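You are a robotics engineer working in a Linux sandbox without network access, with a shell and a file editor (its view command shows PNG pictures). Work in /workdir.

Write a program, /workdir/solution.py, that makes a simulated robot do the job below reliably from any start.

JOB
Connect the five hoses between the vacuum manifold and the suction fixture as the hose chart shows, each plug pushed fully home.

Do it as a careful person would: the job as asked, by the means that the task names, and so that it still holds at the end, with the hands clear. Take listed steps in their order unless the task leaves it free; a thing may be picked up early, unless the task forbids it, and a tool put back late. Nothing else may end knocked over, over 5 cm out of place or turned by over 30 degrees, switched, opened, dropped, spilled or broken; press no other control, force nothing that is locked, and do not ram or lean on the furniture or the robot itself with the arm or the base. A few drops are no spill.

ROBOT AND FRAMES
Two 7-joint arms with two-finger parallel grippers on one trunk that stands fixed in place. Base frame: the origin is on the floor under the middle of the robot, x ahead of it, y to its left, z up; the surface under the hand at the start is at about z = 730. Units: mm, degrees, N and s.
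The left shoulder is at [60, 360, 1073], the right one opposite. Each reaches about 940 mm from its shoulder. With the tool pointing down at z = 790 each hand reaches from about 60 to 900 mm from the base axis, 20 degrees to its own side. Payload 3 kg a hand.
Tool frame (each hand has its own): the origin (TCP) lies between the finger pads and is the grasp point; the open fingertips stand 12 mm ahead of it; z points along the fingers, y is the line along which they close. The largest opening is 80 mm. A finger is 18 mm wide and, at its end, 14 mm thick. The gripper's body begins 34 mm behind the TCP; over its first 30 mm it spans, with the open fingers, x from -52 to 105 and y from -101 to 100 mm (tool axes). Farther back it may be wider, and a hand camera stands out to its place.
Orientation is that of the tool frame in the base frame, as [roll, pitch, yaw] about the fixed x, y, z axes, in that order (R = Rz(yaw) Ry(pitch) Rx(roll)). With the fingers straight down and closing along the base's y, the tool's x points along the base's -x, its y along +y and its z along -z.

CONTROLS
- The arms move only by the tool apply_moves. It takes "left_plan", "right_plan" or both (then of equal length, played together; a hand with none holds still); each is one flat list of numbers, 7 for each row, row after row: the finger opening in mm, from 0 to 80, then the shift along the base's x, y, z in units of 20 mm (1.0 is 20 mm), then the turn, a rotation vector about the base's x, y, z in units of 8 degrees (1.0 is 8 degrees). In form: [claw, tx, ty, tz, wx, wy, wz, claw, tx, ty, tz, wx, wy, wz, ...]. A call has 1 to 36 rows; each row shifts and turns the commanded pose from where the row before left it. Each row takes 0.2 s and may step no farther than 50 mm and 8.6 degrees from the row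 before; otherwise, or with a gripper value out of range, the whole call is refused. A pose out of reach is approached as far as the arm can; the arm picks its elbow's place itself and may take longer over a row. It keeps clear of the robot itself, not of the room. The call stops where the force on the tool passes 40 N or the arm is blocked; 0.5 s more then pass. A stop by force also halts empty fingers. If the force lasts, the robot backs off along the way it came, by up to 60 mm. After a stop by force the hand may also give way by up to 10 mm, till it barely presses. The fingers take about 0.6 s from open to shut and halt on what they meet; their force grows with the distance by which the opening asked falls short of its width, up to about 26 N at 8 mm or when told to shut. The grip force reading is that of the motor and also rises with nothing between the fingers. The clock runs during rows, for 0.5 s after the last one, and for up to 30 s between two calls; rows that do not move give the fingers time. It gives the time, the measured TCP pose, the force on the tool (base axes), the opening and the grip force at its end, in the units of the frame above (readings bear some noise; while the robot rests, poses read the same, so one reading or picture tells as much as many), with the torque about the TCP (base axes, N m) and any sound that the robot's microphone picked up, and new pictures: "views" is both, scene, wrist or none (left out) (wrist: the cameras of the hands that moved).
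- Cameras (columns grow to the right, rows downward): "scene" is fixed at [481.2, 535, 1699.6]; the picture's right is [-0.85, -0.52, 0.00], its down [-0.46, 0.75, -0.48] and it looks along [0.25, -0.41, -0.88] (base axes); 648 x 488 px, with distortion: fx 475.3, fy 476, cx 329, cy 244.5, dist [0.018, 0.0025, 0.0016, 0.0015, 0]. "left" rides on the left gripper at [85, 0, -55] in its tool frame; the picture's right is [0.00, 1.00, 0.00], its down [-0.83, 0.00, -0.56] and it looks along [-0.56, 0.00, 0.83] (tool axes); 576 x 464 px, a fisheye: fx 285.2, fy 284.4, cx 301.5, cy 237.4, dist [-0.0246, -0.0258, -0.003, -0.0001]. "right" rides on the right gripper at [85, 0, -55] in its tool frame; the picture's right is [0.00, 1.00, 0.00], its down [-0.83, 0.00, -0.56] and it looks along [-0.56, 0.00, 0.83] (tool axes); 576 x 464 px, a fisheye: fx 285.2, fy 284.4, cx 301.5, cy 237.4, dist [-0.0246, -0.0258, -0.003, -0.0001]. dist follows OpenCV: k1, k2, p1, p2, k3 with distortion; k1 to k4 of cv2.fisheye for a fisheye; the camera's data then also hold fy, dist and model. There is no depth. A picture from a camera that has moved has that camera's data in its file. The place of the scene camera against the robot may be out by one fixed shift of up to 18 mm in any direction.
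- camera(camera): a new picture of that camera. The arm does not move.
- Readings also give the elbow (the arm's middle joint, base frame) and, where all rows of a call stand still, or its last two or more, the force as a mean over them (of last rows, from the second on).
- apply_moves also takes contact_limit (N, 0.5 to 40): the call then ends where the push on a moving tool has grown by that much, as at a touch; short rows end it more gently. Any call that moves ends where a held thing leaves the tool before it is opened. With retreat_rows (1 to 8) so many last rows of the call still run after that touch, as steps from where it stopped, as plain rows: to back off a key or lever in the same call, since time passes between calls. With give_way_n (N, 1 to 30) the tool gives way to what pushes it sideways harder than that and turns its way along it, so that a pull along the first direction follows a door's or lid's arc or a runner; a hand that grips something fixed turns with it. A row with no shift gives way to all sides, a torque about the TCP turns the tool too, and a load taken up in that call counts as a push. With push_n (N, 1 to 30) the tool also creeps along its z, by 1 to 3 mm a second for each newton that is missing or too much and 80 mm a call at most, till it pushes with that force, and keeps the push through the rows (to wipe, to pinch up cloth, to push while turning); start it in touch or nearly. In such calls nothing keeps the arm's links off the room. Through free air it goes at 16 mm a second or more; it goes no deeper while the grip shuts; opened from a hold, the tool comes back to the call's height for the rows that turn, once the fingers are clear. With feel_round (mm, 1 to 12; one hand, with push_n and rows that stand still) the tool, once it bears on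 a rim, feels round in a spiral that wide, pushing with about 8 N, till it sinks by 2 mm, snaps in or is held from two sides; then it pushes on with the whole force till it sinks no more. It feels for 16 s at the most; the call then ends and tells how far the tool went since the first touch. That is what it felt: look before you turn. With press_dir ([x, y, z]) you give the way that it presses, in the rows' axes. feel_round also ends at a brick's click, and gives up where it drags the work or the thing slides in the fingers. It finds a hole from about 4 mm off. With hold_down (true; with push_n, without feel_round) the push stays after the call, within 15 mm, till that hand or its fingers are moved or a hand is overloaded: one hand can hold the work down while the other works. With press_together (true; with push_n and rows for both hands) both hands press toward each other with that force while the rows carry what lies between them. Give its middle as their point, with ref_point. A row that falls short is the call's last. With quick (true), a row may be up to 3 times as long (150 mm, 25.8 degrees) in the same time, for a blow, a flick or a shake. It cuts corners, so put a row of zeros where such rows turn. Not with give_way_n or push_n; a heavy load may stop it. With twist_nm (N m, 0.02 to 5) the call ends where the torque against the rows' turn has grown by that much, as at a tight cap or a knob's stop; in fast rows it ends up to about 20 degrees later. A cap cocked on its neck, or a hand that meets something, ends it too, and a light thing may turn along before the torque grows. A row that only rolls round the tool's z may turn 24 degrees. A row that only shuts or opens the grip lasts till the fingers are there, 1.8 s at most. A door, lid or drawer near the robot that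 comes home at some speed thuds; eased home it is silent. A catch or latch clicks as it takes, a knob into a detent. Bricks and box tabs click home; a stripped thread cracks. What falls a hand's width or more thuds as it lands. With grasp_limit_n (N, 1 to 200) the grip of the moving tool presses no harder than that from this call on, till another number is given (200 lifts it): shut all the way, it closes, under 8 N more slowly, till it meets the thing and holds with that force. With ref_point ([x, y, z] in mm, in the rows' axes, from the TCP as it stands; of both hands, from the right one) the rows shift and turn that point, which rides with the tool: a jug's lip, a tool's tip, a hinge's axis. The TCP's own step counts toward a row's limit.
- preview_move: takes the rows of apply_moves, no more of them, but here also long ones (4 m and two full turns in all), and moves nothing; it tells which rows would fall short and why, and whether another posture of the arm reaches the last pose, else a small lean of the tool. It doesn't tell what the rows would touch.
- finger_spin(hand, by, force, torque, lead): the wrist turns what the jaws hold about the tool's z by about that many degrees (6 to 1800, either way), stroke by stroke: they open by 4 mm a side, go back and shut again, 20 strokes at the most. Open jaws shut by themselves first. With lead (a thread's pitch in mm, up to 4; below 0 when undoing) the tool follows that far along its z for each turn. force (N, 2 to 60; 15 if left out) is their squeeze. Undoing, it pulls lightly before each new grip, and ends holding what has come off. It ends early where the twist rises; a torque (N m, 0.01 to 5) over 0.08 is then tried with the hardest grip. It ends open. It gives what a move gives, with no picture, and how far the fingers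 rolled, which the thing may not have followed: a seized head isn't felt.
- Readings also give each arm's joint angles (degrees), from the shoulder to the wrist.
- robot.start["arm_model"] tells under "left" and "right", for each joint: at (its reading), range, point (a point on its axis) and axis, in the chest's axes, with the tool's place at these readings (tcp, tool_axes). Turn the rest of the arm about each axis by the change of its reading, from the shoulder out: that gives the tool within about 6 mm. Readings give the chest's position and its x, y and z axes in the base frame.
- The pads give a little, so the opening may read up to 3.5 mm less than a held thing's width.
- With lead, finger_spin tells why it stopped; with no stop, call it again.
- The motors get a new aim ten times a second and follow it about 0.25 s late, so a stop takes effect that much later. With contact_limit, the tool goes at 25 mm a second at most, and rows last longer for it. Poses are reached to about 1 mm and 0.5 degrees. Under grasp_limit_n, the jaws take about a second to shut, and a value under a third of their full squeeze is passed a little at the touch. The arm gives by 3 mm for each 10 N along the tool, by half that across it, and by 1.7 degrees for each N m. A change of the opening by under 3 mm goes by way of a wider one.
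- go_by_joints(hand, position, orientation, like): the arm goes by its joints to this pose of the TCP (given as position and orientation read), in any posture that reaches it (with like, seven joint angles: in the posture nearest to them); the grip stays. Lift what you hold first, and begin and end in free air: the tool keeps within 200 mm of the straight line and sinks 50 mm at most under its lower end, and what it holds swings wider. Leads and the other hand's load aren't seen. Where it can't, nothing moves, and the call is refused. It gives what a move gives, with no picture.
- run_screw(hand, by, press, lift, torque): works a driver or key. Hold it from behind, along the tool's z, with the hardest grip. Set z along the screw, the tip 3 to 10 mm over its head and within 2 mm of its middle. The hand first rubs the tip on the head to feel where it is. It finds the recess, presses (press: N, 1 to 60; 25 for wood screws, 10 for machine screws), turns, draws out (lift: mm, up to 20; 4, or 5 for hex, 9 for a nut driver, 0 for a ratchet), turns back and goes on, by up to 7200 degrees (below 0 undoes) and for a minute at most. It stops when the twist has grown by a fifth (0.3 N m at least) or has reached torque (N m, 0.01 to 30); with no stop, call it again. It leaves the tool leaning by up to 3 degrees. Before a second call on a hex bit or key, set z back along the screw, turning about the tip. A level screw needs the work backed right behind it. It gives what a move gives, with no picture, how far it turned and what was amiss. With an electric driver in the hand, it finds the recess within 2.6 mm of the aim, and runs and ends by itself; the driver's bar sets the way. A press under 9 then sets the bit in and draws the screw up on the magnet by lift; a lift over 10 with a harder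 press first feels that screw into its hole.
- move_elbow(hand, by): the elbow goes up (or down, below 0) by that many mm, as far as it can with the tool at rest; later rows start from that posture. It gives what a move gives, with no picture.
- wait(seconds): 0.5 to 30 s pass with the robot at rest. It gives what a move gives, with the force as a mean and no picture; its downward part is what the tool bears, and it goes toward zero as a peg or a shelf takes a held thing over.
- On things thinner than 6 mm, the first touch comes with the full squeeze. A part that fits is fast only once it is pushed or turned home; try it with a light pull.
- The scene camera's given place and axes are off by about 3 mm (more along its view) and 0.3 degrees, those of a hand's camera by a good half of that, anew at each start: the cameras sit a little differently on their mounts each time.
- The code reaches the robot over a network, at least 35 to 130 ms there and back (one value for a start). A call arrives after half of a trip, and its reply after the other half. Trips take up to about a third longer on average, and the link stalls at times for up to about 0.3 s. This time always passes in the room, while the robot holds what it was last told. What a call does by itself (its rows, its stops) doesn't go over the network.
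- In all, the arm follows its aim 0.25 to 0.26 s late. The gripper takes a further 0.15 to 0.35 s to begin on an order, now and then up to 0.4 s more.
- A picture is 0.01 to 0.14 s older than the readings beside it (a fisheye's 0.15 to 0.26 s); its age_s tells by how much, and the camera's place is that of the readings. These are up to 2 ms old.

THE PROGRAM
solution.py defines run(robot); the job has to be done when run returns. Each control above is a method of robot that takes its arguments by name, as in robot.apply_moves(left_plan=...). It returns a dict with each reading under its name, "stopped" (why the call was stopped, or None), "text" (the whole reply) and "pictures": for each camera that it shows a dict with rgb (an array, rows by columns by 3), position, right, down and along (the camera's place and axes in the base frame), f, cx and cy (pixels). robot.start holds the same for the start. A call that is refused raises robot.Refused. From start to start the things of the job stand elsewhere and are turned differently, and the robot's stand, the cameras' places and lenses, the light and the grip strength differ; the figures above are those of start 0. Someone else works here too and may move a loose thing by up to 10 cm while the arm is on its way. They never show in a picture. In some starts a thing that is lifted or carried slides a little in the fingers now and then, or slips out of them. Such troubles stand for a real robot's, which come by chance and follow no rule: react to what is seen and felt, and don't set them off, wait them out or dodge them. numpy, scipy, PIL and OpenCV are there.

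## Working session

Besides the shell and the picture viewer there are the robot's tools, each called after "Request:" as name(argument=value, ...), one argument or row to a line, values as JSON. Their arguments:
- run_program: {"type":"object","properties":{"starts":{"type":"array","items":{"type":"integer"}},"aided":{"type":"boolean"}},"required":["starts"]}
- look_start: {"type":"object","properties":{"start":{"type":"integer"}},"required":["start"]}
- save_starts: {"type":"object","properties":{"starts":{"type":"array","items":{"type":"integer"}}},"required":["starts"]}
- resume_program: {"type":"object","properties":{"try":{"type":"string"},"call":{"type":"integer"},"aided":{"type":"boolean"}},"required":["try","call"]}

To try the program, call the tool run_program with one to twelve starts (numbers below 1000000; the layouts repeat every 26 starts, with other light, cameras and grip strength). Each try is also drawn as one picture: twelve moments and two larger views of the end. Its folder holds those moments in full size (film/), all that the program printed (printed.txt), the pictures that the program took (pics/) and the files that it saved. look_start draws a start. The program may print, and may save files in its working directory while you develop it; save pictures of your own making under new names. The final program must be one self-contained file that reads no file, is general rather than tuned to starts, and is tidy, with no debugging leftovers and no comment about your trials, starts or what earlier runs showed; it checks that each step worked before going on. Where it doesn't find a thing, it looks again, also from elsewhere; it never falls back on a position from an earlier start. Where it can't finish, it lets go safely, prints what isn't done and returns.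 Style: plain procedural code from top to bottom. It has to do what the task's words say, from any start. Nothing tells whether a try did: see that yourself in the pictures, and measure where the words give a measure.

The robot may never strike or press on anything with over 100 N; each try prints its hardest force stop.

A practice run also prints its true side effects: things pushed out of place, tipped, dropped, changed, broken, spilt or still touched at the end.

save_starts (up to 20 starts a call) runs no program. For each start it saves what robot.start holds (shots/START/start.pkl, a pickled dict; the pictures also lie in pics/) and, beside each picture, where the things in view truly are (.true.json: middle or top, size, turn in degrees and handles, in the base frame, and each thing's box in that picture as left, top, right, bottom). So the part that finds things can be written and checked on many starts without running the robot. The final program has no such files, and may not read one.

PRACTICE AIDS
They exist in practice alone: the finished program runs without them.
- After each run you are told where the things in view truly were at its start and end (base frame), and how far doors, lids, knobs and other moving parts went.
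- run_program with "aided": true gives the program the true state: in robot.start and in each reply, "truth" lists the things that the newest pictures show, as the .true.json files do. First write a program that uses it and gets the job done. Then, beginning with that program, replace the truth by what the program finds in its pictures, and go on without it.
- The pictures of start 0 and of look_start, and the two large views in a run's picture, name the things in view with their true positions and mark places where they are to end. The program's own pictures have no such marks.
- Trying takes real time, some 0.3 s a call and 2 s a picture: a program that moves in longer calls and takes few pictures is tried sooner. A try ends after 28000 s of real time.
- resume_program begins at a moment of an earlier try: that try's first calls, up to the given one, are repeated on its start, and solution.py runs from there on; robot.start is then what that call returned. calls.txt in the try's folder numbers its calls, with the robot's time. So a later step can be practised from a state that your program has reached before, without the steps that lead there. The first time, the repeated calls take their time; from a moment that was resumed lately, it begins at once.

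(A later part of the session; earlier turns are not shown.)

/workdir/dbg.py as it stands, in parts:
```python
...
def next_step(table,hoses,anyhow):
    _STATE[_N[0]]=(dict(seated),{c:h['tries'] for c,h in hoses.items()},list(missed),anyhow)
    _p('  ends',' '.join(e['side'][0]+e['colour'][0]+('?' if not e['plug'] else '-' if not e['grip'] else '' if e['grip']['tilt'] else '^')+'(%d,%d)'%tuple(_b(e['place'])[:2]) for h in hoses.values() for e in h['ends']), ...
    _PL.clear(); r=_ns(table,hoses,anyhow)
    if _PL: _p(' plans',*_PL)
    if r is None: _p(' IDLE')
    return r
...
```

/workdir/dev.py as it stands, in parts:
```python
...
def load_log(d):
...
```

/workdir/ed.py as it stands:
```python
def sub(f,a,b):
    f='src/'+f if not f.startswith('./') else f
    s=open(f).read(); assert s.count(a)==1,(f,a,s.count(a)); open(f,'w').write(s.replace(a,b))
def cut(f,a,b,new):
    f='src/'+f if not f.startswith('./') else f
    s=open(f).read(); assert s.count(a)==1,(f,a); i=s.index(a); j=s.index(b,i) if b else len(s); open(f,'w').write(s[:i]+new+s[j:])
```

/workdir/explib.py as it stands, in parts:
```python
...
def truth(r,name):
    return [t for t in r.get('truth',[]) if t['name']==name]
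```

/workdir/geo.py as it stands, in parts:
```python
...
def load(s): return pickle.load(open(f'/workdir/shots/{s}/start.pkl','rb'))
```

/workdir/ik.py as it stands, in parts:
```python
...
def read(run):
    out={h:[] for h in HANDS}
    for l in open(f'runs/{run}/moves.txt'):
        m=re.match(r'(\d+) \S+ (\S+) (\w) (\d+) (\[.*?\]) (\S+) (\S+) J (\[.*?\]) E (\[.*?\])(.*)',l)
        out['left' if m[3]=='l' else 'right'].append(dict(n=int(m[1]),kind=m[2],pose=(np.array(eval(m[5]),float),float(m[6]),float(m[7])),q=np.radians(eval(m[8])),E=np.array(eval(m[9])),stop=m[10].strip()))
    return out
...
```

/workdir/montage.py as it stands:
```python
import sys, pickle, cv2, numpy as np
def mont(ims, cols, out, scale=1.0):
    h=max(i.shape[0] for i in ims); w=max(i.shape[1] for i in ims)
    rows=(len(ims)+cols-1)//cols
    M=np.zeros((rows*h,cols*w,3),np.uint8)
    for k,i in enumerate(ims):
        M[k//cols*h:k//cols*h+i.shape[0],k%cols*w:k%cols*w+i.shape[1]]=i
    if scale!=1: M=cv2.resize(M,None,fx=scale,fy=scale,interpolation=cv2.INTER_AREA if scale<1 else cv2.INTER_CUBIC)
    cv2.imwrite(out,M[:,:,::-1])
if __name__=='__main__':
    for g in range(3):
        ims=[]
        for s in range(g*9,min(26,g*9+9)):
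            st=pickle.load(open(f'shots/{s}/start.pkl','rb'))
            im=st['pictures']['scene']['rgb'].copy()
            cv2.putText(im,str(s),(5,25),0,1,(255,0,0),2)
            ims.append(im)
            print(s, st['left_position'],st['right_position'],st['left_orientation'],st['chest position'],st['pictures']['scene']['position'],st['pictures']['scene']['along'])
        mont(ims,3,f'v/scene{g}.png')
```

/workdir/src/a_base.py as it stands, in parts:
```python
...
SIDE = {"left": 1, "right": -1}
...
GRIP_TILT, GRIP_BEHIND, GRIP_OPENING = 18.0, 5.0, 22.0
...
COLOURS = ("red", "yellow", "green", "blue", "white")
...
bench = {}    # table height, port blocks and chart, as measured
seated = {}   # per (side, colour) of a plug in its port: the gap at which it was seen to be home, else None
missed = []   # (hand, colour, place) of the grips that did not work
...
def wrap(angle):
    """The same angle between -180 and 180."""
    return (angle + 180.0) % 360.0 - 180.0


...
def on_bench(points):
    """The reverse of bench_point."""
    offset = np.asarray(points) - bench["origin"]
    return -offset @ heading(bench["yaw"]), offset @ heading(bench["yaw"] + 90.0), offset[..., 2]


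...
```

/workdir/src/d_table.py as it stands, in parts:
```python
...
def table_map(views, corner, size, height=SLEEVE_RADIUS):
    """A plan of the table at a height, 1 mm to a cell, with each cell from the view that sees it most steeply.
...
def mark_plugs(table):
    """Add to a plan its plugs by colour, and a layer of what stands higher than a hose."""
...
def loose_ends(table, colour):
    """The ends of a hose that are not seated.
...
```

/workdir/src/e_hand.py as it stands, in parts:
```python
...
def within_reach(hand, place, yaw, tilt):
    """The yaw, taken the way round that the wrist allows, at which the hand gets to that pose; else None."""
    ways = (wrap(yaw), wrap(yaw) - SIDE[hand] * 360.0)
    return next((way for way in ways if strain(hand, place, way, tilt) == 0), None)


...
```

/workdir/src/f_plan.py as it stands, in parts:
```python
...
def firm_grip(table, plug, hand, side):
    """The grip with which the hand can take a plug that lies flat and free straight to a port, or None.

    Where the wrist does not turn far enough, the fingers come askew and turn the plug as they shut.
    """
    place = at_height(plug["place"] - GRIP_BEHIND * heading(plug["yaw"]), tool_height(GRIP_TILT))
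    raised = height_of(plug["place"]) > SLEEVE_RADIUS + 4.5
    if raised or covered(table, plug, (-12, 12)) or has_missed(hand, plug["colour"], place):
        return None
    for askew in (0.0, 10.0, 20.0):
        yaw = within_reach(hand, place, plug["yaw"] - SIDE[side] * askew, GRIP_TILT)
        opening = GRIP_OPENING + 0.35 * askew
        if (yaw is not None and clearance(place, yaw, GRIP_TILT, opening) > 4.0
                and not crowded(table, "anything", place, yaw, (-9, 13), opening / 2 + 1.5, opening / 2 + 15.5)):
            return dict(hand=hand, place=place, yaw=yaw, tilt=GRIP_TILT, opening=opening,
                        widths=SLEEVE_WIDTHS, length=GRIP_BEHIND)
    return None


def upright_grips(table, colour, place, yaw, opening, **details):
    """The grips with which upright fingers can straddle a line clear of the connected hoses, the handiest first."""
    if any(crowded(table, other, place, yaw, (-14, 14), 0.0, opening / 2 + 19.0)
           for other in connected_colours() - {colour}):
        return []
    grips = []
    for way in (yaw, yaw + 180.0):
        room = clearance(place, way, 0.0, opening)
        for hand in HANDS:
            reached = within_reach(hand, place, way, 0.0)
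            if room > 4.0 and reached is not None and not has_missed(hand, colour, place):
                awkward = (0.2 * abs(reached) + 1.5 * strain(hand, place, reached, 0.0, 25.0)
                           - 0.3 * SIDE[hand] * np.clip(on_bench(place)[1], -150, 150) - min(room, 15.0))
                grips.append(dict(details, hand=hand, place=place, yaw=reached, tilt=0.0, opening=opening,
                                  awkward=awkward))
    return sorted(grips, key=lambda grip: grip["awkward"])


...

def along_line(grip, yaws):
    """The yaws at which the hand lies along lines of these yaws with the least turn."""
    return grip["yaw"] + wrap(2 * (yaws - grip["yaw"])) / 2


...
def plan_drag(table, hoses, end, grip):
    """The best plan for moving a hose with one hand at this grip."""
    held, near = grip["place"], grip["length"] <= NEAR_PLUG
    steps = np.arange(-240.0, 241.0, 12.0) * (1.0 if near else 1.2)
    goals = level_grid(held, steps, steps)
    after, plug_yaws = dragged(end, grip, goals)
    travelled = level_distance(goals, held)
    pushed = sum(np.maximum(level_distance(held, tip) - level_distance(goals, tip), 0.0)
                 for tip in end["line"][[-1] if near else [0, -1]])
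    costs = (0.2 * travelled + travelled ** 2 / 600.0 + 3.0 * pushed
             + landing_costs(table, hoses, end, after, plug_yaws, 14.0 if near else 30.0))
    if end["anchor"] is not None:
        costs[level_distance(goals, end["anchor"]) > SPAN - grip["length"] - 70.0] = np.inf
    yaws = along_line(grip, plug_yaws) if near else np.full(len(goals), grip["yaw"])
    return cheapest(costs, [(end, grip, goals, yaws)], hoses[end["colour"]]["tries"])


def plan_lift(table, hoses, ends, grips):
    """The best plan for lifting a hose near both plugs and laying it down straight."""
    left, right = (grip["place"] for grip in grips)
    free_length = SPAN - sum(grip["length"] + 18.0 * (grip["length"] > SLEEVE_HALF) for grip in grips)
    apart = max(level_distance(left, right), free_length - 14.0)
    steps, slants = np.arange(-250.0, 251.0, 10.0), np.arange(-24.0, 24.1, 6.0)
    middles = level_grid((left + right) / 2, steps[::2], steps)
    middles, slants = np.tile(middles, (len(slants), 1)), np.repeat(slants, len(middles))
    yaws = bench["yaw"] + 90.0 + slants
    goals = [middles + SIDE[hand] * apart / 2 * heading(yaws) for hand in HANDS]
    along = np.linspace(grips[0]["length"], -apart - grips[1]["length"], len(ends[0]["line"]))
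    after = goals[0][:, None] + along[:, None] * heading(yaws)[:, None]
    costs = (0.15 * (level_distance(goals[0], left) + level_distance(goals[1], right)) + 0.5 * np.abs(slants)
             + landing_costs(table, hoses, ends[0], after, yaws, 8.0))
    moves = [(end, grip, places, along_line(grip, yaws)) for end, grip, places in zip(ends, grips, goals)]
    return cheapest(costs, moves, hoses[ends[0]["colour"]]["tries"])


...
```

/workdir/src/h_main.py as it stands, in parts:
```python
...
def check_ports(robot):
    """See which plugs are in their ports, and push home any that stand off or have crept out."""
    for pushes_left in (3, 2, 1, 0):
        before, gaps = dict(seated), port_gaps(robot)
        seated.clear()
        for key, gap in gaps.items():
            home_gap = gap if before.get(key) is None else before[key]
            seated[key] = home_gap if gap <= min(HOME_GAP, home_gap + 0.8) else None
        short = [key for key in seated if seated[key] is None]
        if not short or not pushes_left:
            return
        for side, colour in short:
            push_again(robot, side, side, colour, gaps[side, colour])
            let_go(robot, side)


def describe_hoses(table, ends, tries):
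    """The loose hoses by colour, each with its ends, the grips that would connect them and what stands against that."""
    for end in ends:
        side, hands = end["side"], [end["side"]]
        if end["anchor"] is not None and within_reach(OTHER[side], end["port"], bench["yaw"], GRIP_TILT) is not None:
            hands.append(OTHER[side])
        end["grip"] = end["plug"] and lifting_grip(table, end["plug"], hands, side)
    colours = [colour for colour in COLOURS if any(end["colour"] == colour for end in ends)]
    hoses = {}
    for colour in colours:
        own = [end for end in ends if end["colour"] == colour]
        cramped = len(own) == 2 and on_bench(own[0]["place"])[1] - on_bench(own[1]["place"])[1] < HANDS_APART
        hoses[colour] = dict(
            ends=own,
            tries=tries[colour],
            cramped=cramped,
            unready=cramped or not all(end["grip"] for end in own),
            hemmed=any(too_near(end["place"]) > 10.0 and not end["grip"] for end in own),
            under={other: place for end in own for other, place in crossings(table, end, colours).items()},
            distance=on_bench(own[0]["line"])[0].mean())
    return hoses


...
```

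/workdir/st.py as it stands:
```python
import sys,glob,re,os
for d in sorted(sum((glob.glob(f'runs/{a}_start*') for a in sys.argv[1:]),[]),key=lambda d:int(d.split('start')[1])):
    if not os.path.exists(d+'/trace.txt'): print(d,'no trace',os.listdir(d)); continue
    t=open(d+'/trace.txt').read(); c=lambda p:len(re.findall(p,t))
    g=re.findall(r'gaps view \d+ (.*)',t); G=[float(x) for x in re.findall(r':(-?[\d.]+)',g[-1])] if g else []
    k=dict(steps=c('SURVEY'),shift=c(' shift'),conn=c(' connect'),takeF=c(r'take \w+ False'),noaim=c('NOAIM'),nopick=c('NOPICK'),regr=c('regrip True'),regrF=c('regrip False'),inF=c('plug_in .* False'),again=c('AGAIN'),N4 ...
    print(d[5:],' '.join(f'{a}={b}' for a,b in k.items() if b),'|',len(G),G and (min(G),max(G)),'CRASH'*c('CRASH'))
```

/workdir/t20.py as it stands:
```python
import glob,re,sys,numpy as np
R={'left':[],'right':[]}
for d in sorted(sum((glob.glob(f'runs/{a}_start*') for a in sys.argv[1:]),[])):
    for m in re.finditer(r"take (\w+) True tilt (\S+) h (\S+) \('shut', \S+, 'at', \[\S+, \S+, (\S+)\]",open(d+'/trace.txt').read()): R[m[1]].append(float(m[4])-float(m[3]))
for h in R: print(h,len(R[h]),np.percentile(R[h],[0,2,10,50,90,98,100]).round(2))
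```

Request:
run_program(
  starts=[75,76,77,78,80,82,88,89,90],
  aided=true,
)

```text
start 75: the program ran to its end; ended at 757 s after 428 calls; force stops 0; side effects: none; picture: runs/030_start75/film.png
truly, at the start (base frame, mm): red hose middle [453.0, 180.0, 734.0]; red hose plug middle [479.0, 448.0, 738.0], turned 16.0 degrees; red hose plug middle [427.0, -87.0, 738.0], turned 6.0 degrees; yellow hose middle [559.0, 138.0, 734.0]; yellow hose plug middle [516.0, 403.0, 738.0], turned 7.0 degrees; yellow hose plug middle [595.0, -128.0, 738.0], turned 178.0 degrees; green hose middle [388.0, 132.0, 734.0]; green hose plug middle [399.0, 400.0, 738.0], turned 2.0 degrees; green hose plug middle [377.0, -137.0, 738.0], turned 167.0 degrees; blue hose middle [659.0, -11.0, 734.0]; blue hose plug middle [673.0, 257.0, 738.0], turned 11.0 degrees; blue hose plug middle [644.0, -280.0, 738.0], turned 8.0 degrees; white hose middle [520.0, 50.0, 736.0]; white hose plug middle [612.0, 293.0, 738.0], turned -38.0 degrees; white hose plug middle [523.0, -213.0, 738.0], turned -166.0 degrees
truly, at the end (base frame, mm): red hose middle [586.0, 132.0, 756.0]; red hose plug middle [696.0, 310.0, 770.0], turned 90.0 degrees; red hose plug middle [696.0, -45.0, 770.0], turned -84.0 degrees; yellow hose middle [569.0, 133.0, 747.0]; yellow hose plug middle [696.0, 265.0, 770.0], turned -85.0 degrees; yellow hose plug middle [696.0, 0.0, 770.0], turned 92.0 degrees; green hose middle [586.0, 43.0, 755.0]; green hose plug middle [696.0, 220.0, 770.0], turned -93.0 degrees; green hose plug middle [696.0, -135.0, 770.0], turned -92.0 degrees; blue hose middle [568.0, 44.0, 754.0]; blue hose plug middle [696.0, 175.0, 770.0], turned -104.0 degrees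; blue hose plug middle [696.0, -90.0, 770.0], turned 89.0 degrees; white hose middle [576.0, -24.0, 749.0]; white hose plug middle [696.0, 130.0, 770.0], turned 90.0 degrees; white hose plug middle [696.0, -180.0, 770.0], turned 93.0 degrees

start 76: the program ran to its end; ended at 706 s after 387 calls; force stops 0; side effects: none; picture: runs/030_start76/film.png
truly, at the start (base frame, mm): red hose middle [525.0, 121.0, 734.0]; red hose plug middle [612.0, 375.0, 738.0], turned 110.0 degrees; red hose plug middle [477.0, -142.0, 738.0], turned 4.0 degrees; yellow hose middle [660.0, 93.0, 734.0]; yellow hose plug middle [643.0, 361.0, 738.0], turned 7.0 degrees; yellow hose plug middle [685.0, -175.0, 738.0], turned 147.0 degrees; green hose middle [566.0, -53.0, 736.0]; green hose plug middle [634.0, 204.0, 738.0], turned -25.0 degrees; green hose plug middle [564.0, -318.0, 738.0], turned -169.0 degrees; blue hose middle [714.0, 105.0, 734.0]; blue hose plug middle [705.0, 374.0, 738.0], turned 16.0 degrees; blue hose plug middle [723.0, -164.0, 738.0], turned 13.0 degrees; white hose middle [579.0, 76.0, 735.0]; white hose plug middle [501.0, 332.0, 738.0], turned 21.0 degrees; white hose plug middle [622.0, -189.0, 738.0], turned -173.0 degrees
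truly, at the end (base frame, mm): red hose middle [685.0, 77.0, 755.0]; red hose plug middle [796.0, 259.0, 770.0], turned 93.0 degrees; red hose plug middle [796.0, -95.0, 770.0], turned -76.0 degrees; yellow hose middle [679.0, 68.0, 755.0]; yellow hose plug middle [796.0, 215.0, 770.0], turned -91.0 degrees; yellow hose plug middle [796.0, -51.0, 770.0], turned -88.0 degrees; green hose middle [689.0, -3.0, 751.0]; green hose plug middle [796.0, 170.0, 770.0], turned -89.0 degrees; green hose plug middle [796.0, -185.0, 770.0], turned -91.0 degrees; blue hose middle [670.0, -4.0, 746.0]; blue hose plug middle [796.0, 125.0, 770.0], turned 90.0 degrees; blue hose plug middle [796.0, -140.0, 770.0], turned 90.0 degrees; white hose middle [677.0, -67.0, 751.0]; white hose plug middle [796.0, 80.0, 770.0], turned -88.0 degrees; white hose plug middle [796.0, -230.0, 770.0], turned -94.0 degrees

start 77: the program ran to its end; ended at 837 s after 492 calls; force stops 0; side effects: none; picture: runs/030_start77/film.png
truly, at the start (base frame, mm): red hose middle [558.0, 129.0, 734.0]; red hose plug middle [611.0, 392.0, 738.0], turned 167.0 degrees; red hose plug middle [516.0, -137.0, 738.0], turned -4.0 degrees; yellow hose middle [721.0, 154.0, 734.0]; yellow hose plug middle [724.0, 420.0, 738.0], turned 180.0 degrees; yellow hose plug middle [649.0, -100.0, 738.0], turned -23.0 degrees; green hose middle [594.0, 168.0, 735.0]; green hose plug middle [507.0, 421.0, 738.0], turned -157.0 degrees; green hose plug middle [628.0, -95.0, 738.0], turned -3.0 degrees; blue hose middle [755.0, 63.0, 735.0]; blue hose plug middle [783.0, 330.0, 738.0], turned -2.0 degrees; blue hose plug middle [695.0, -198.0, 738.0], turned 163.0 degrees; white hose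 middle [716.0, 75.0, 736.0]; white hose plug middle [634.0, 330.0, 738.0], turned -161.0 degrees; white hose plug middle [774.0, -187.0, 738.0], turned 5.0 degrees
truly, at the end (base frame, mm): red hose middle [687.0, 133.0, 754.0]; red hose plug middle [796.0, 310.0, 770.0], turned -81.0 degrees; red hose plug middle [796.0, -45.0, 770.0], turned 93.0 degrees; yellow hose middle [669.0, 135.0, 747.0]; yellow hose plug middle [796.0, 265.0, 770.0], turned -88.0 degrees; yellow hose plug middle [796.0, 0.0, 770.0], turned -92.0 degrees; green hose middle [686.0, 42.0, 751.0]; green hose plug middle [796.0, 220.0, 770.0], turned -89.0 degrees; green hose plug middle [796.0, -135.0, 770.0], turned -91.0 degrees; blue hose middle [668.0, 46.0, 752.0]; blue hose plug middle [796.0, 175.0, 770.0], turned -86.0 degrees; blue hose plug middle [796.0, -90.0, 770.0], turned -108.0 degrees; white hose middle [677.0, -24.0, 754.0]; white hose plug middle [796.0, 130.0, 770.0], turned 91.0 degrees; white hose plug middle [796.0, -180.0, 770.0], turned 90.0 degrees

start 78: the program ran to its end; ended at 747 s after 424 calls; force stops 0; side effects: none; picture: runs/030_start78/film.png
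truly, at the start (base frame, mm): red hose middle [548.0, 139.0, 735.0]; red hose plug middle [542.0, 408.0, 738.0], turned 2.0 degrees; red hose plug middle [527.0, -127.0, 738.0], turned 169.0 degrees; yellow hose middle [702.0, 111.0, 734.0]; yellow hose plug middle [720.0, 379.0, 738.0], turned -1.0 degrees; yellow hose plug middle [663.0, -155.0, 738.0], turned 166.0 degrees; green hose middle [564.0, 37.0, 736.0]; green hose plug middle [652.0, 287.0, 738.0], turned -32.0 degrees; green hose plug middle [524.0, -227.0, 738.0], turned 171.0 degrees; blue hose middle [746.0, -25.0, 734.0]; blue hose plug middle [737.0, 244.0, 738.0], turned 17.0 degrees; blue hose plug middle [755.0, -294.0, 738.0], turned 14.0 degrees; white hose middle [689.0, -52.0, 735.0]; white hose plug middle [634.0, 211.0, 738.0], turned -169.0 degrees; white hose plug middle [731.0, -317.0, 738.0], turned 8.0 degrees
truly, at the end (base frame, mm): red hose middle [688.0, 90.0, 761.0]; red hose plug middle [796.0, 260.0, 770.0], turned -88.0 degrees; red hose plug middle [796.0, -95.0, 770.0], turned -89.0 degrees; yellow hose middle [669.0, 84.0, 748.0]; yellow hose plug middle [796.0, 215.0, 770.0], turned -82.0 degrees; yellow hose plug middle [796.0, -50.0, 770.0], turned 96.0 degrees; green hose middle [699.0, -11.0, 761.0]; green hose plug middle [796.0, 170.0, 770.0], turned -89.0 degrees; green hose plug middle [796.0, -185.0, 770.0], turned -91.0 degrees; blue hose middle [669.0, -11.0, 750.0]; blue hose plug middle [796.0, 125.0, 770.0], turned -92.0 degrees; blue hose plug middle [796.0, -140.0, 770.0], turned -89.0 degrees; white hose middle [676.0, -74.0, 752.0]; white hose plug middle [796.0, 80.0, 770.0], turned 88.0 degrees; white hose plug middle [796.0, -230.0, 770.0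], turned 89.0 degrees

start 80: the program ran to its end; ended at 1225 s after 683 calls; force stops 0; side effects: none; picture: runs/030_start80/film.png
truly, at the start (base frame, mm): red hose middle [645.0, 231.0, 741.0]; red hose plug middle [455.0, 412.0, 738.0], turned 35.0 degrees; red hose plug middle [885.0, 145.0, 738.0], turned -88.0 degrees; yellow hose middle [731.0, 175.0, 734.0]; yellow hose plug middle [682.0, 439.0, 738.0], turned 32.0 degrees; yellow hose plug middle [737.0, -92.0, 738.0], turned 3.0 degrees; green hose middle [564.0, 51.0, 735.0]; green hose plug middle [676.0, 287.0, 746.0], turned -32.0 degrees; green hose plug middle [545.0, -210.0, 738.0], turned -172.0 degrees; blue hose middle [686.0, 74.0, 734.0]; blue hose plug middle [677.0, 342.0, 738.0], turned 20.0 degrees; blue hose plug middle [710.0, -193.0, 738.0], turned 7.0 degrees; white hose middle [622.0, 158.0, 734.0]; white hose plug middle [625.0, 427.0, 738.0], turned 5.0 degrees; white hose plug middle [617.0, -111.0, 738.0], turned 168.0 degrees
truly, at the end (base frame, mm): red hose middle [638.0, 184.0, 755.0]; red hose plug middle [746.0, 5.0, 770.0], turned -91.0 degrees; red hose plug middle [746.0, 360.0, 770.0], turned -90.0 degrees; yellow hose middle [619.0, 181.0, 748.0]; yellow hose plug middle [746.0, 315.0, 770.0], turned -97.0 degrees; yellow hose plug middle [746.0, 50.0, 770.0], turned -86.0 degrees; green hose middle [637.0, 92.0, 753.0]; green hose plug middle [746.0, 270.0, 770.0], turned 89.0 degrees; green hose plug middle [746.0, -85.0, 770.0], turned 94.0 degrees; blue hose middle [618.0, 95.0, 753.0]; blue hose plug middle [746.0, 225.0, 770.0], turned -88.0 degrees; blue hose plug middle [746.0, -40.0, 770.0], turned -85.0 degrees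; white hose middle [626.0, 24.0, 751.0]; white hose plug middle [746.0, 180.0, 770.0], turned -90.0 degrees; white hose plug middle [746.0, -130.0, 770.0], turned -92.0 degrees

start 82: the program ran to its end; ended at 864 s after 504 calls; force stops 0; side effects: none; picture: runs/030_start82/film.png
truly, at the start (base frame, mm): red hose middle [563.0, 81.0, 736.0]; red hose plug middle [487.0, 338.0, 738.0], turned 19.0 degrees; red hose plug middle [614.0, -183.0, 738.0], turned -172.0 degrees; yellow hose middle [677.0, 147.0, 734.0]; yellow hose plug middle [652.0, 415.0, 738.0], turned 15.0 degrees; yellow hose plug middle [702.0, -121.0, 738.0], turned 70.0 degrees; green hose middle [552.0, 7.0, 734.0]; green hose plug middle [528.0, 274.0, 739.0], turned -156.0 degrees; green hose plug middle [598.0, -258.0, 738.0], turned 11.0 degrees; blue hose middle [734.0, -1.0, 734.0]; blue hose plug middle [760.0, 266.0, 738.0], turned 8.0 degrees; blue hose plug middle [708.0, -269.0, 738.0], turned 6.0 degrees; white hose middle [580.0, 81.0, 735.0]; white hose plug middle [596.0, 345.0, 738.0], turned -172.0 degrees; white hose plug middle [492.0, -169.0, 738.0], turned -38.0 degrees
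truly, at the end (base frame, mm): red hose middle [697.0, 71.0, 760.0]; red hose plug middle [796.0, 260.0, 770.0], turned -89.0 degrees; red hose plug middle [796.0, -95.0, 770.0], turned -91.0 degrees; yellow hose middle [669.0, 82.0, 747.0]; yellow hose plug middle [796.0, 215.0, 770.0], turned -88.0 degrees; yellow hose plug middle [796.0, -50.0, 770.0], turned -91.0 degrees; green hose middle [689.0, -12.0, 763.0]; green hose plug middle [796.0, 169.0, 770.0], turned 91.0 degrees; green hose plug middle [796.0, -185.0, 770.0], turned 90.0 degrees; blue hose middle [669.0, -6.0, 749.0]; blue hose plug middle [796.0, 125.0, 770.0], turned -86.0 degrees; blue hose plug middle [796.0, -140.0, 770.0], turned -101.0 degrees; white hose middle [676.0, -75.0, 755.0]; white hose plug middle [796.0, 80.0, 770.0], turned 96.0 degrees; white hose plug middle [796.0, -230.0, 770.0], turned 79.0 degrees

start 88: the program ran to its end; ended at 2809 s after 1601 calls; force stops 0; side effects: none; picture: runs/030_start88/film.png
truly, at the start (base frame, mm): red hose middle [482.0, 186.0, 735.0]; red hose plug middle [499.0, 454.0, 738.0], turned -2.0 degrees; red hose plug middle [427.0, -74.0, 738.0], turned 159.0 degrees; yellow hose middle [583.0, 184.0, 734.0]; yellow hose plug middle [567.0, 453.0, 738.0], turned -179.0 degrees; yellow hose plug middle [600.0, -84.0, 738.0], turned 10.0 degrees; green hose middle [470.0, 83.0, 737.0]; green hose plug middle [482.0, 349.0, 738.0], turned 4.0 degrees; green hose plug middle [411.0, -179.0, 738.0], turned 165.0 degrees; blue hose middle [662.0, 191.0, 736.0]; blue hose plug middle [688.0, 457.0, 738.0], turned -1.0 degrees; blue hose plug middle [579.0, -61.0, 739.0], turned 180.0 degrees; white hose middle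 [644.0, 58.0, 734.0]; white hose plug middle [606.0, 324.0, 738.0], turned 7.0 degrees; white hose plug middle [690.0, -206.0, 738.0], turned 35.0 degrees
truly, at the end (base frame, mm): red hose middle [583.0, 179.0, 757.0]; red hose plug middle [695.0, 359.0, 770.0], turned -89.0 degrees; red hose plug middle [696.0, 5.0, 770.0], turned -92.0 degrees; yellow hose middle [571.0, 187.0, 747.0]; yellow hose plug middle [696.0, 315.0, 770.0], turned -87.0 degrees; yellow hose plug middle [696.0, 50.0, 770.0], turned -91.0 degrees; green hose middle [585.0, 91.0, 764.0]; green hose plug middle [696.0, 270.0, 770.0], turned -87.0 degrees; green hose plug middle [696.0, -85.0, 770.0], turned 149.0 degrees; blue hose middle [570.0, 95.0, 748.0]; blue hose plug middle [696.0, 225.0, 770.0], turned 88.0 degrees; blue hose plug middle [696.0, -40.0, 770.0], turned 93.0 degrees; white hose middle [535.0, 139.0, 744.0]; white hose plug middle [501.0, 352.0, 738.0], turned 115.0 degrees; white hose plug middle [518.0, -128.0, 738.0], turned -179.0 degrees
Not done: the white hose is not fully connected to the manifold.
Not done: the white hose is not fully connected to the fixture.

start 89: the program ran to its end; ended at 1102 s after 630 calls; force stops 0; side effects: none; picture: runs/030_start89/film.png
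truly, at the start (base frame, mm): red hose middle [589.0, 164.0, 735.0]; red hose plug middle [599.0, 432.0, 738.0], turned 177.0 degrees; red hose plug middle [528.0, -91.0, 738.0], turned -47.0 degrees; yellow hose middle [658.0, 99.0, 734.0]; yellow hose plug middle [661.0, 368.0, 738.0], turned 32.0 degrees; yellow hose plug middle [654.0, -170.0, 738.0], turned 28.0 degrees; green hose middle [420.0, -13.0, 734.0]; green hose plug middle [431.0, 256.0, 738.0], turned 2.0 degrees; green hose plug middle [409.0, -282.0, 738.0], turned 167.0 degrees; blue hose middle [607.0, -9.0, 735.0]; blue hose plug middle [647.0, 253.0, 738.0], turned -28.0 degrees; blue hose plug middle [613.0, -276.0, 738.0], turned -179.0 degrees; white hose middle [539.0, -48.0, 734.0]; white hose plug middle [532.0, 221.0, 738.0], turned 7.0 degrees; white hose plug middle [545.0, -317.0, 738.0], turned 175.0 degrees
truly, at the end (base frame, mm): red hose middle [589.0, 81.0, 749.0]; red hose plug middle [696.0, 260.0, 770.0], turned 91.0 degrees; red hose plug middle [696.0, -95.0, 770.0], turned 87.0 degrees; yellow hose middle [568.0, 84.0, 750.0]; yellow hose plug middle [696.0, 215.0, 770.0], turned -87.0 degrees; yellow hose plug middle [696.0, -50.0, 770.0], turned -92.0 degrees; green hose middle [585.0, -7.0, 760.0]; green hose plug middle [696.0, 170.0, 770.0], turned -87.0 degrees; green hose plug middle [696.0, -185.0, 770.0], turned -84.0 degrees; blue hose middle [569.0, -9.0, 751.0]; blue hose plug middle [696.0, 125.0, 770.0], turned -92.0 degrees; blue hose plug middle [696.0, -140.0, 770.0], turned -87.0 degrees; white hose middle [575.0, -74.0, 749.0]; white hose plug middle [696.0, 80.0, 770.0], turned -90.0 degrees; white hose plug middle [696.0, -230.0, 770.0],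 turned -92.0 degrees

start 90: the program ran to its end; ended at 1044 s after 586 calls; force stops 0; side effects: none; picture: runs/030_start90/film.png
truly, at the start (base frame, mm): red hose middle [543.0, 47.0, 734.0]; red hose plug middle [490.0, 311.0, 738.0], turned 110.0 degrees; red hose plug middle [600.0, -216.0, 738.0], turned 30.0 degrees; yellow hose middle [707.0, 55.0, 735.0]; yellow hose plug middle [749.0, 321.0, 738.0], turned 171.0 degrees; yellow hose plug middle [659.0, -209.0, 738.0], turned -12.0 degrees; green hose middle [594.0, -108.0, 734.0]; green hose plug middle [536.0, 155.0, 738.0], turned 16.0 degrees; green hose plug middle [648.0, -372.0, 738.0], turned -171.0 degrees; blue hose middle [723.0, 80.0, 735.0]; blue hose plug middle [682.0, 346.0, 738.0], turned 8.0 degrees; blue hose plug middle [771.0, -184.0, 738.0], turned -169.0 degrees; white hose middle [737.0, -11.0, 734.0]; white hose plug middle [775.0, 255.0, 738.0], turned 167.0 degrees; white hose plug middle [705.0, -278.0, 738.0], turned 1.0 degrees
truly, at the end (base frame, mm): red hose middle [686.0, 83.0, 760.0]; red hose plug middle [796.0, 260.0, 770.0], turned 116.0 degrees; red hose plug middle [796.0, -95.0, 770.0], turned -91.0 degrees; yellow hose middle [667.0, 82.0, 752.0]; yellow hose plug middle [796.0, 215.0, 770.0], turned -89.0 degrees; yellow hose plug middle [796.0, -50.0, 770.0], turned -90.0 degrees; green hose middle [686.0, -8.0, 755.0]; green hose plug middle [796.0, 170.0, 770.0], turned -87.0 degrees; green hose plug middle [796.0, -185.0, 770.0], turned 91.0 degrees; blue hose middle [676.0, -34.0, 747.0]; blue hose plug middle [796.0, 125.0, 770.0], turned 87.0 degrees; blue hose plug middle [796.0, -140.0, 770.0], turned 93.0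 degrees; white hose middle [679.0, -66.0, 751.0]; white hose plug middle [796.0, 80.0, 770.0], turned 90.0 degrees; white hose plug middle [796.0, -230.0, 770.0], turned 90.0 degrees
```

```bash
cd /workdir; python3 st.py 030; python3 t20.py 030; grep -E "SURVEY|connect|shift|lift|NO|IDLE|LOST|take .* False|regrip False|plug_in .* False" runs/030_start88/trace.txt | sed 's/ view.*//; s/open [0-9.]* //; s/SURVEY /#/' | tr -s ' ' | tr -d "'" | tr '\n' ' ' | sed 's/#/\n#/g' | cut -c1-170; python3 sv.py 030_start88:1-12 3.4
```

```text
030_start75 steps=8 shift=1 conn=5 regr=1 again=1 | 10 (-1.0, 0.0) 
030_start76 steps=8 shift=2 conn=5 again=1 | 10 (-1.25, 0.0) 
030_start77 steps=11 shift=3 conn=5 regr=1 shared=1 | 10 (-1.75, -0.25) 
030_start78 steps=9 shift=2 conn=5 regr=1 again=1 | 10 (-0.75, 0.25) 
030_start80 steps=19 shift=12 conn=5 takeF=3 noaim=1 regr=1 again=2 shared=1 | 10 (-1.5, 0.25) 
030_start82 steps=11 shift=2 conn=6 nopick=1 regr=1 | 10 (-1.0, 0.25) 
030_start88 steps=40 shift=14 conn=8 takeF=2 noaim=1 nopick=4 regr=4 again=2 short=2 shared=1 | 8 (-1.5, -0.25) 
030_start89 steps=13 shift=2 conn=6 nopick=1 regr=3 regrF=1 again=1 | 10 (-1.75, 0.25) 
030_start90 steps=15 shift=8 conn=5 noaim=3 regr=4 again=2 short=2 shared=1 | 10 (-1.75, -0.5) 
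left 113 [-1.5  -1.08 -0.68  0.    0.6   0.9   1.5 ]
right 91 [-1.3  -1.2  -1.    0.    0.6   1.04  1.3 ]

#1  shift lb L len 0 [20, 338, 19] -90 to [261, 470] -76  
#2  shift rw R len 270 [66, -55, 14] -54 to [325, -56] -54  
#3  connect blue [(left, left, 105), (right, right, -68)] 
#4  shift lw L len 50 [279, 41, 14] 13 to [291, 101] -67  
#5  lift ly L len 0 [141, 333, 16] -89 to [154, 352] -96   lift ry R len 90 [113, -106, 14] 82 to [200, -86] 84  
#6  shift ly L len 100 [164, 252, 14] 81 to [297, 396] 110  
#7  lift ly L len 0 [336, 488, 16] -69 to [143, 335] -96   lift ry R len 0 [144, 5, 16] -40 to [197, -182] -96  
#8  connect yellow [(left, left, 90), (right, right, -93)] 
#9  lift lw L len 40 [266, 140, 14] 4 to [288, 183] -84   lift rw R len 0 [241, -233, 16] -42 to [239, -276] -84  
#10  lift lw L len 0 [284, 167, 16] -17 to [299, 226] -84   lift rw R len 0 [239, -272, 16] -80 to [245, -291] -84  
#11  shift lw L len 40 [312, 187, 14] 6 to [288, 259] 95  
#12  shift lw L len 0 [246, 265, 16] -12 to [282, 385] -88  
#13  connect white [(left, left, -31), (right, right, -69)]  NOPICK right white 
#14  lift lw L len 0 [285, 428, 16] -32 to [332, 331] -78   lift rw R len 110 [278, 92, 14] -54 to [251, -52] -78  
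#15  shift rw L len 60 [246, -8, 14] -72 to [234, -104] -85 SHARED 
#16  connect white [(left, left, -30), (right, right, -84)]  take right False tilt 0.0 h 19.0 (shut, 15.3, at, [266.7, 304.8, 15.8])  NOPICK right white 
#17  connect white [(left, left, -55), (right, right, -79)]  NOPICK right white 
#18  shift rw L len 0 [216, -141, 19] -77 to [300, -225] -95   take left False tilt 0.0 h 19.0 None 
#19  connect red [(left, left, 86), (right, right, -92)] 
#20  shift lw L len 0 [271, 318, 16] -6 to [235, 246] -81  
#21  shift lw L len 0 [265, 305, 16] -5 to [276, 221] -73  
#22  lift lw L len 0 [314, 271, 16] 12 to [311, 270] -72   lift rw R len 0 [169, -146, 16] 73 to [151, -225] 108  
#23  lift lw L len 100 [306, 206, 14] -39 to [305, 219] -84   lift rw R len 0 [163, -168, 16] 84 to [263, -181] 96  
#24  shift rw L len 0 [219, -172, 19] -112 to [291, -208] -92  
#25  shift lg R len 220 [205, -107, 14] 82 to [392, -122] 82  
#26  connect green [(left, left, 64), (right, right, -62)] 
#27  lift lw L len 0 [121, 226, 19] -47 to [187, 276] -96   lift rw R len 0 [287, -210, 16] 68 to [241, -241] 84  
#28  lift lw L len 40 [169, 242, 14] 15 to [245, 207] 90   lift rw R len 40 [262, -180, 14] 70 to [245, -225] 90  
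#29  lift lw L len 40 [145, 248, 14] -25 to [225, 240] -84   lift rw R len 110 [207, -115, 14] 72 to [187, -126] 96  
#30  lift lw L len 40 [213, 243, 14] 38 to [223, 242] 84   lift rw R len 0 [182, -233, 16] 87 to [273, -232] 84  
#31  lift lw L len 0 [205, 275, 16] -12 to [212, 257] -90   lift rw R len 0 [238, -180, 16] 61 to [212, -263] 90   NOAIM 
#32  lift lw L len 0 [205, 275, 16] -11 to [233, 274] -96   lift rw R len 70 [207, -117, 14] 65 to [279, -156] 84  
#33  lift lw L len 50 [95, 257, 14] 1 to [192, 248] 90   lift rw R len 70 [230, -123, 14] 72 to [192, -155] 90  
#34  connect white [(left, left, -35), (right, right, -94)]  NOPICK right white 
#35  lift lw L len 0 [139, 245, 16] -35 to [234, 242] -90   lift rw R len 40 [189, -183, 14] 86 to [234, -220] 90  
#36  lift lw L len 40 [191, 249, 14] 23 to [245, 309] 90   lift rw R len 70 [198, -161, 14] 83 to [245, -101] 90  
#37  lift lw L len 60 [188, 227, 14] 62 to [257, 183] 102   lift rw R len 100 [191, -134, 14] 80 to [182, -170] 102  
#38  lift lw L len 40 [208, 219, 14] 52 to [222, 228] 84   lift rw R len 0 [186, -257, 16] 88 to [272, -246] 84  
#39  shift lw L len 0 [170, 272, 16] 14 to [242, 308] 91  
#40  shift rw L len 0 [210, -109, 16] -105 to [186, -241] -83  
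```

View /workdir/v/a.png

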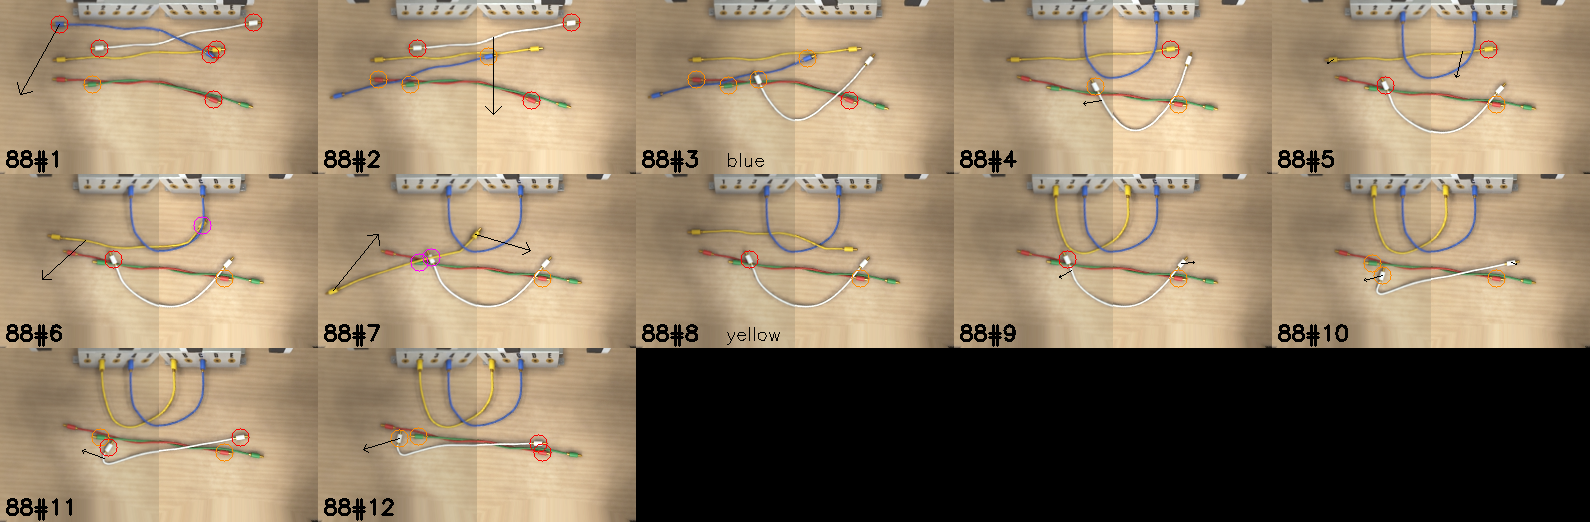

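```bash
cd /workdir && python3 sv.py 030_start88:13,16,17,20,27-37 3.0; grep -E "^  ends" runs/030_start88/trace.txt | sed -n '27,40p' | tr -s ' ' | tr '\n' ';'; echo; awk '/SURVEY 13 /,/SURVEY 14 /; /SURVEY 17 /,/SURVEY 18 /; /SURVEY 34 /,/SURVEY 35 /' runs/030_start88/trace.txt | grep -v "SURVEY\|gaps" | cut -c1-130
```

```text
 ends lw(121,226) rw-(287,-210) ; ends lw-(135,228) rw-(275,-217) ; ends lw-(181,238) rw-(245,-218) ; ends lw-(176,242) rw(182,-233) ; ends lw^(205,275) rw-(238,-180) ; ends lw^(205,275) rw-(237,-180) ; ends lw?(45,261) rw-(248,-190) ; ends lw^(146,249) rw(192,-218) ; ends lw(139,245) rw-(193,-222) ; ends lw-(154,236) rw-(205,-231) ; ends lw-(147,229) rw-(207,-233) ; ends lw-(173,227) rw^(186,-257) ; ends lw-(170,272) rw-(238,-199) ; ends lw-(256,340) rw-(210,-109) ;
  ends lr(206,300) rr^(293,-222) lg-(238,198) rg(299,-328) lw(285,428) rw^(235,-10) r<gw g<rw
 connect white [('left', 'left', -31), ('right', 'right', -69)]
   located view 97 ([233.2, -13.9, 10.4], 'moved', [2.0, -3.7], -3)
   NOPICK right white
  ends lr(225,211) rr^(247,-318) lg-(241,105) rg(303,-417) lw(268,310) rw^(216,-141) r<gw g<rw
 connect white [('left', 'left', -55), ('right', 'right', -79)]
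   located view 125 ([214.7, -142.6, 9.3], 'moved', [1.1, -1.9], -1)
   NOPICK right white
  ends lw^(146,249) rw(192,-218) 
 connect white [('left', 'left', -35), ('right', 'right', -94)]
   located view 255 ([146.0, 250.3, 9.8], 'moved', [-0.3, 1.2], 1)
   take left True tilt 0.0 h 16.5 ('shut', 14.5, 'at', [145.3, 250.7, 16.4])
   regrip True [146, 250] -34 ('shut', 14.9, 'at', [149.3, 253.9, 15.1])
   located view 257 ([191.8, -223.2, 9.3], 'moved', [0.5, -5.4], -2)
   NOPICK right white
```

View /workdir/v/a.png

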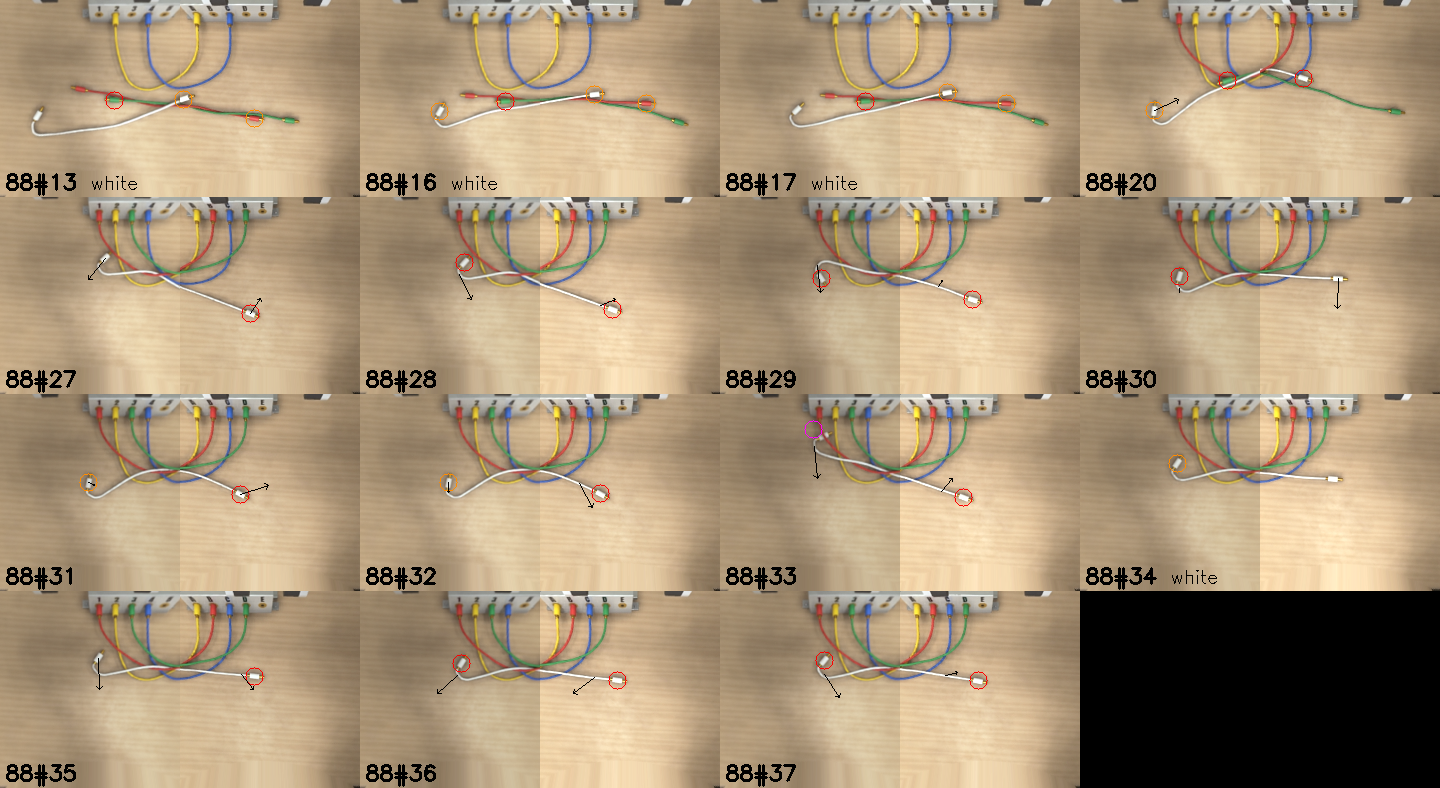

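```bash
cd /workdir && grep -o " lr:\S*" runs/030_start88/trace.txt | tr -d '\n'; echo; grep -B5 "plug_in left red" runs/030_start88/trace.txt | cut -c1-140; python3 - <<'E'
from ed import *
sub('f_plan.py','''    for askew in (0.0, 10.0, 20.0):
        yaw = within_reach(hand, place, plug["yaw"] - SIDE[side] * askew, GRIP_TILT)
        opening = GRIP_OPENING + 0.35 * askew
''','''    for askew in (0.0, 10.0, 20.0, 33.0):
        yaw = within_reach(hand, place, plug["yaw"] - SIDE[side] * askew, GRIP_TILT)
        opening = GRIP_OPENING + 0.4 * askew
''')
sub('f_plan.py','''                                  awkward=awkward))''','''                                  tipward=yaw, awkward=awkward))''')
sub('f_plan.py','''    """The grips with which upright fingers can straddle a line clear of the connected hoses, the handiest first."""
''','''    """The grips with which upright fingers can straddle a hose that runs toward its plug's tip at this yaw.

    They keep clear of the connected hoses. The handiest comes first.
    """
''')
sub('f_plan.py','''def along_line(grip, yaws):
    """The yaws at which the hand lies along lines of these yaws with the least turn."""
    return grip["yaw"] + wrap(2 * (yaws - grip["yaw"])) / 2
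''','''def turned_to(grip, plug_yaws):
    """The yaws of the hand that point the held plug toward these yaws. Turned the other way, a hose would kink."""
    return grip["yaw"] + np.clip(wrap(plug_yaws - grip["tipward"]), -90.0, 90.0)
''')
sub('f_plan.py','along_line(grip, plug_yaws)','turned_to(grip, plug_yaws)')
sub('f_plan.py','''    moves = [(end, grip, places, along_line(grip, yaws)) for end, grip, places in zip(ends, grips, goals)]
''','''    moves = [(end, grip, places, turned_to(grip, yaws + about))
             for end, grip, places, about in zip(ends, grips, goals, (0.0, 180.0))]
''')
sub('h_main.py','''        hoses[colour] = dict(
''','''        grips = [end["grip"] for end in own]
        hoses[colour] = dict(
''')
sub('h_main.py','''            unready=cramped or not all(end["grip"] for end in own),
''','''            unready=(cramped or not all(grips)) if tries[colour] < 9 else not any(grips),
''')
sub('h_main.py','''    """The loose hoses by colour, each with its ends, the grips that would connect them and what stands against that."""
''','''    """The loose hoses by colour, each with its ends, the grips that would connect them and what stands against that.

    A hose that has been shifted many times counts as ready with one plug to be had; the other is taken afterwards.
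    """
''')
sub('h_main.py','home_gap + 0.8','home_gap + 0.6')
E
cat t7.py | head -30
```

```text
 lr:-2.0 lr:-1.5 lr:-1.75 lr:-1.5 lr:-1.25 lr:-1.5 lr:-1.25 lr:-1.0 lr:-1.5 lr:-1.5 lr:-1.25 lr:-1.25 lr:-1.0 lr:-1.25 lr:-1.25 lr:-1.5 lr:-1.25 lr:-1.25 lr:-1.25 lr:-1.25 lr:-1.25 lr:-1.0 lr:-1.0
   take right True tilt 0.0 h 19.0 ('shut', 14.9, 'at', [246.4, -319.4, 19.0])
   regrip True [222, -319] -88 ('shut', 14.9, 'at', [222.3, -314.7, 15.1])
   located view 139 ([223.9, 212.3, 9.1], 'moved', [2.0, 2.7], 0)
   take left True tilt 18.0 h 15.8 ('shut', 15.0, 'at', [225.5, 207.3, 15.2])
     . left [17.5, 244.5, 47.0] it sank and bears again, or is held from two sides [10.3, 0.0, 0.4] snap F [0, -1, -1] o 15.0
   plug_in left red True
import sys
exec(open('t6.py').read().split("if __name__")[0])
ims=[]
for s in map(int,sys.argv[1:]):
    V=first_survey(s)
    if s==15:
        for v in V: arms[v['hand']]['wood']=wood_colour(v); v['tints']=tints(v['rgb'],arms[v['hand']]['wood']); v["wood"]=arms[v["hand"]]["wood"]
    im,t,n=show(V,label=s,sc=1.9); im=im[:260].copy(); cv2.putText(im,str(s),(3,20),0,0.7,(0,0,0),2); ims.append(im); print(s,round(t,1),n,end=' | ')
mont(ims,2,'v/a.png')
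```

```bash
cd /workdir && cat > t21.py <<'E'
from dev import *
import re
run,steps=sys.argv[1].split(':'); d='runs/'+run; V=load_log(d); tr=open(d+'/trace.txt').read(); _,S=pickle.load(open(d+'/truth.pkl','rb'))
r=lambda p:np.round(on_bench(p)).astype(int).tolist()[:2]
for k in map(int,steps.split(',')):
    n,c=map(int,re.search(r'SURVEY %d view (\d+) n (\d+)'%k,tr).groups())
    seated.clear(); seated.update(S[k][0]); missed[:]=S[k][2]; tries={c:min(t,5) for c,t in S[k][1].items()}
    T=mark_plugs(table_map(V[n:n+c],bench["origin"][:2]-[530.,600.],(730,1300)))
    ends=[e for col in COLOURS for e in loose_ends(T,col)]
    H=describe_hoses(T,ends,{**dict.fromkeys(COLOURS,0),**tries}); s=next_step(T,H,False)
    print(k,s and s[0],s and (s[1] and [(g['hand'],g['length'],r(g['place']),round(g['yaw']),r(goal),round(y)) for e,g,goal,y in s[1]] or [(e['side'],round(e['plug']['yaw']),round(e['grip']['yaw']),e['grip']['opening']) for e in H[s[0]]['ends'] if e['grip']]))
E
OMP_NUM_THREADS=1 python3 t21.py 030_start88:1,2,4,5,7,9,10,12,27,28,30,31,35,38
```

```text
1 blue [('left', 0.0, [20, 338], -90, [189, 470], -82)]
2 white [('right', 270.0, [66, -55], -54, [325, -56], -54)]
4 white [('left', 50.0, [279, 41], 13, [291, 101], 103)]
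5 yellow [('left', 91, 91, 22.0), ('right', -85, -52, 35.2)]
7 yellow [('left', 0.0, [336, 488], -69, [143, 335], -96), ('right', 0.0, [144, 5], -40, [197, -182], -96)]
9 white [('left', 40.0, [266, 140], 4, [288, 183], 94), ('right', 0.0, [241, -233], -42, [239, -276], -84)]
10 white [('left', 0.0, [284, 167], -17, [299, 226], 73), ('right', 0.0, [239, -272], -80, [245, -291], -84)]
12 white [('left', 0.0, [246, 265], -12, [282, 385], 78)]
27 white [('left', -47, -47, 22.0), ('right', -112, -79, 35.2)]
28 white [('left', 40.0, [169, 242], 15, [185, 238], 90), ('right', 40.0, [262, -180], 70, [185, -195], 90)]
30 white [('left', 40.0, [213, 243], 38, [223, 242], 84), ('right', 0.0, [182, -233], 87, [273, -232], 84)]
31 white [('left', 0.0, [205, 275], -12, [212, 267], 78), ('right', 0.0, [238, -180], 61, [212, -253], 90)]
35 white [('left', 0.0, [139, 245], -35, [190, 301], 55), ('right', 40.0, [189, -183], 86, [238, -158], 84)]
38 white [('left', 40.0, [208, 219], 52, [222, 228], 84), ('right', 0.0, [186, -257], 88, [272, -246], 84)]
```

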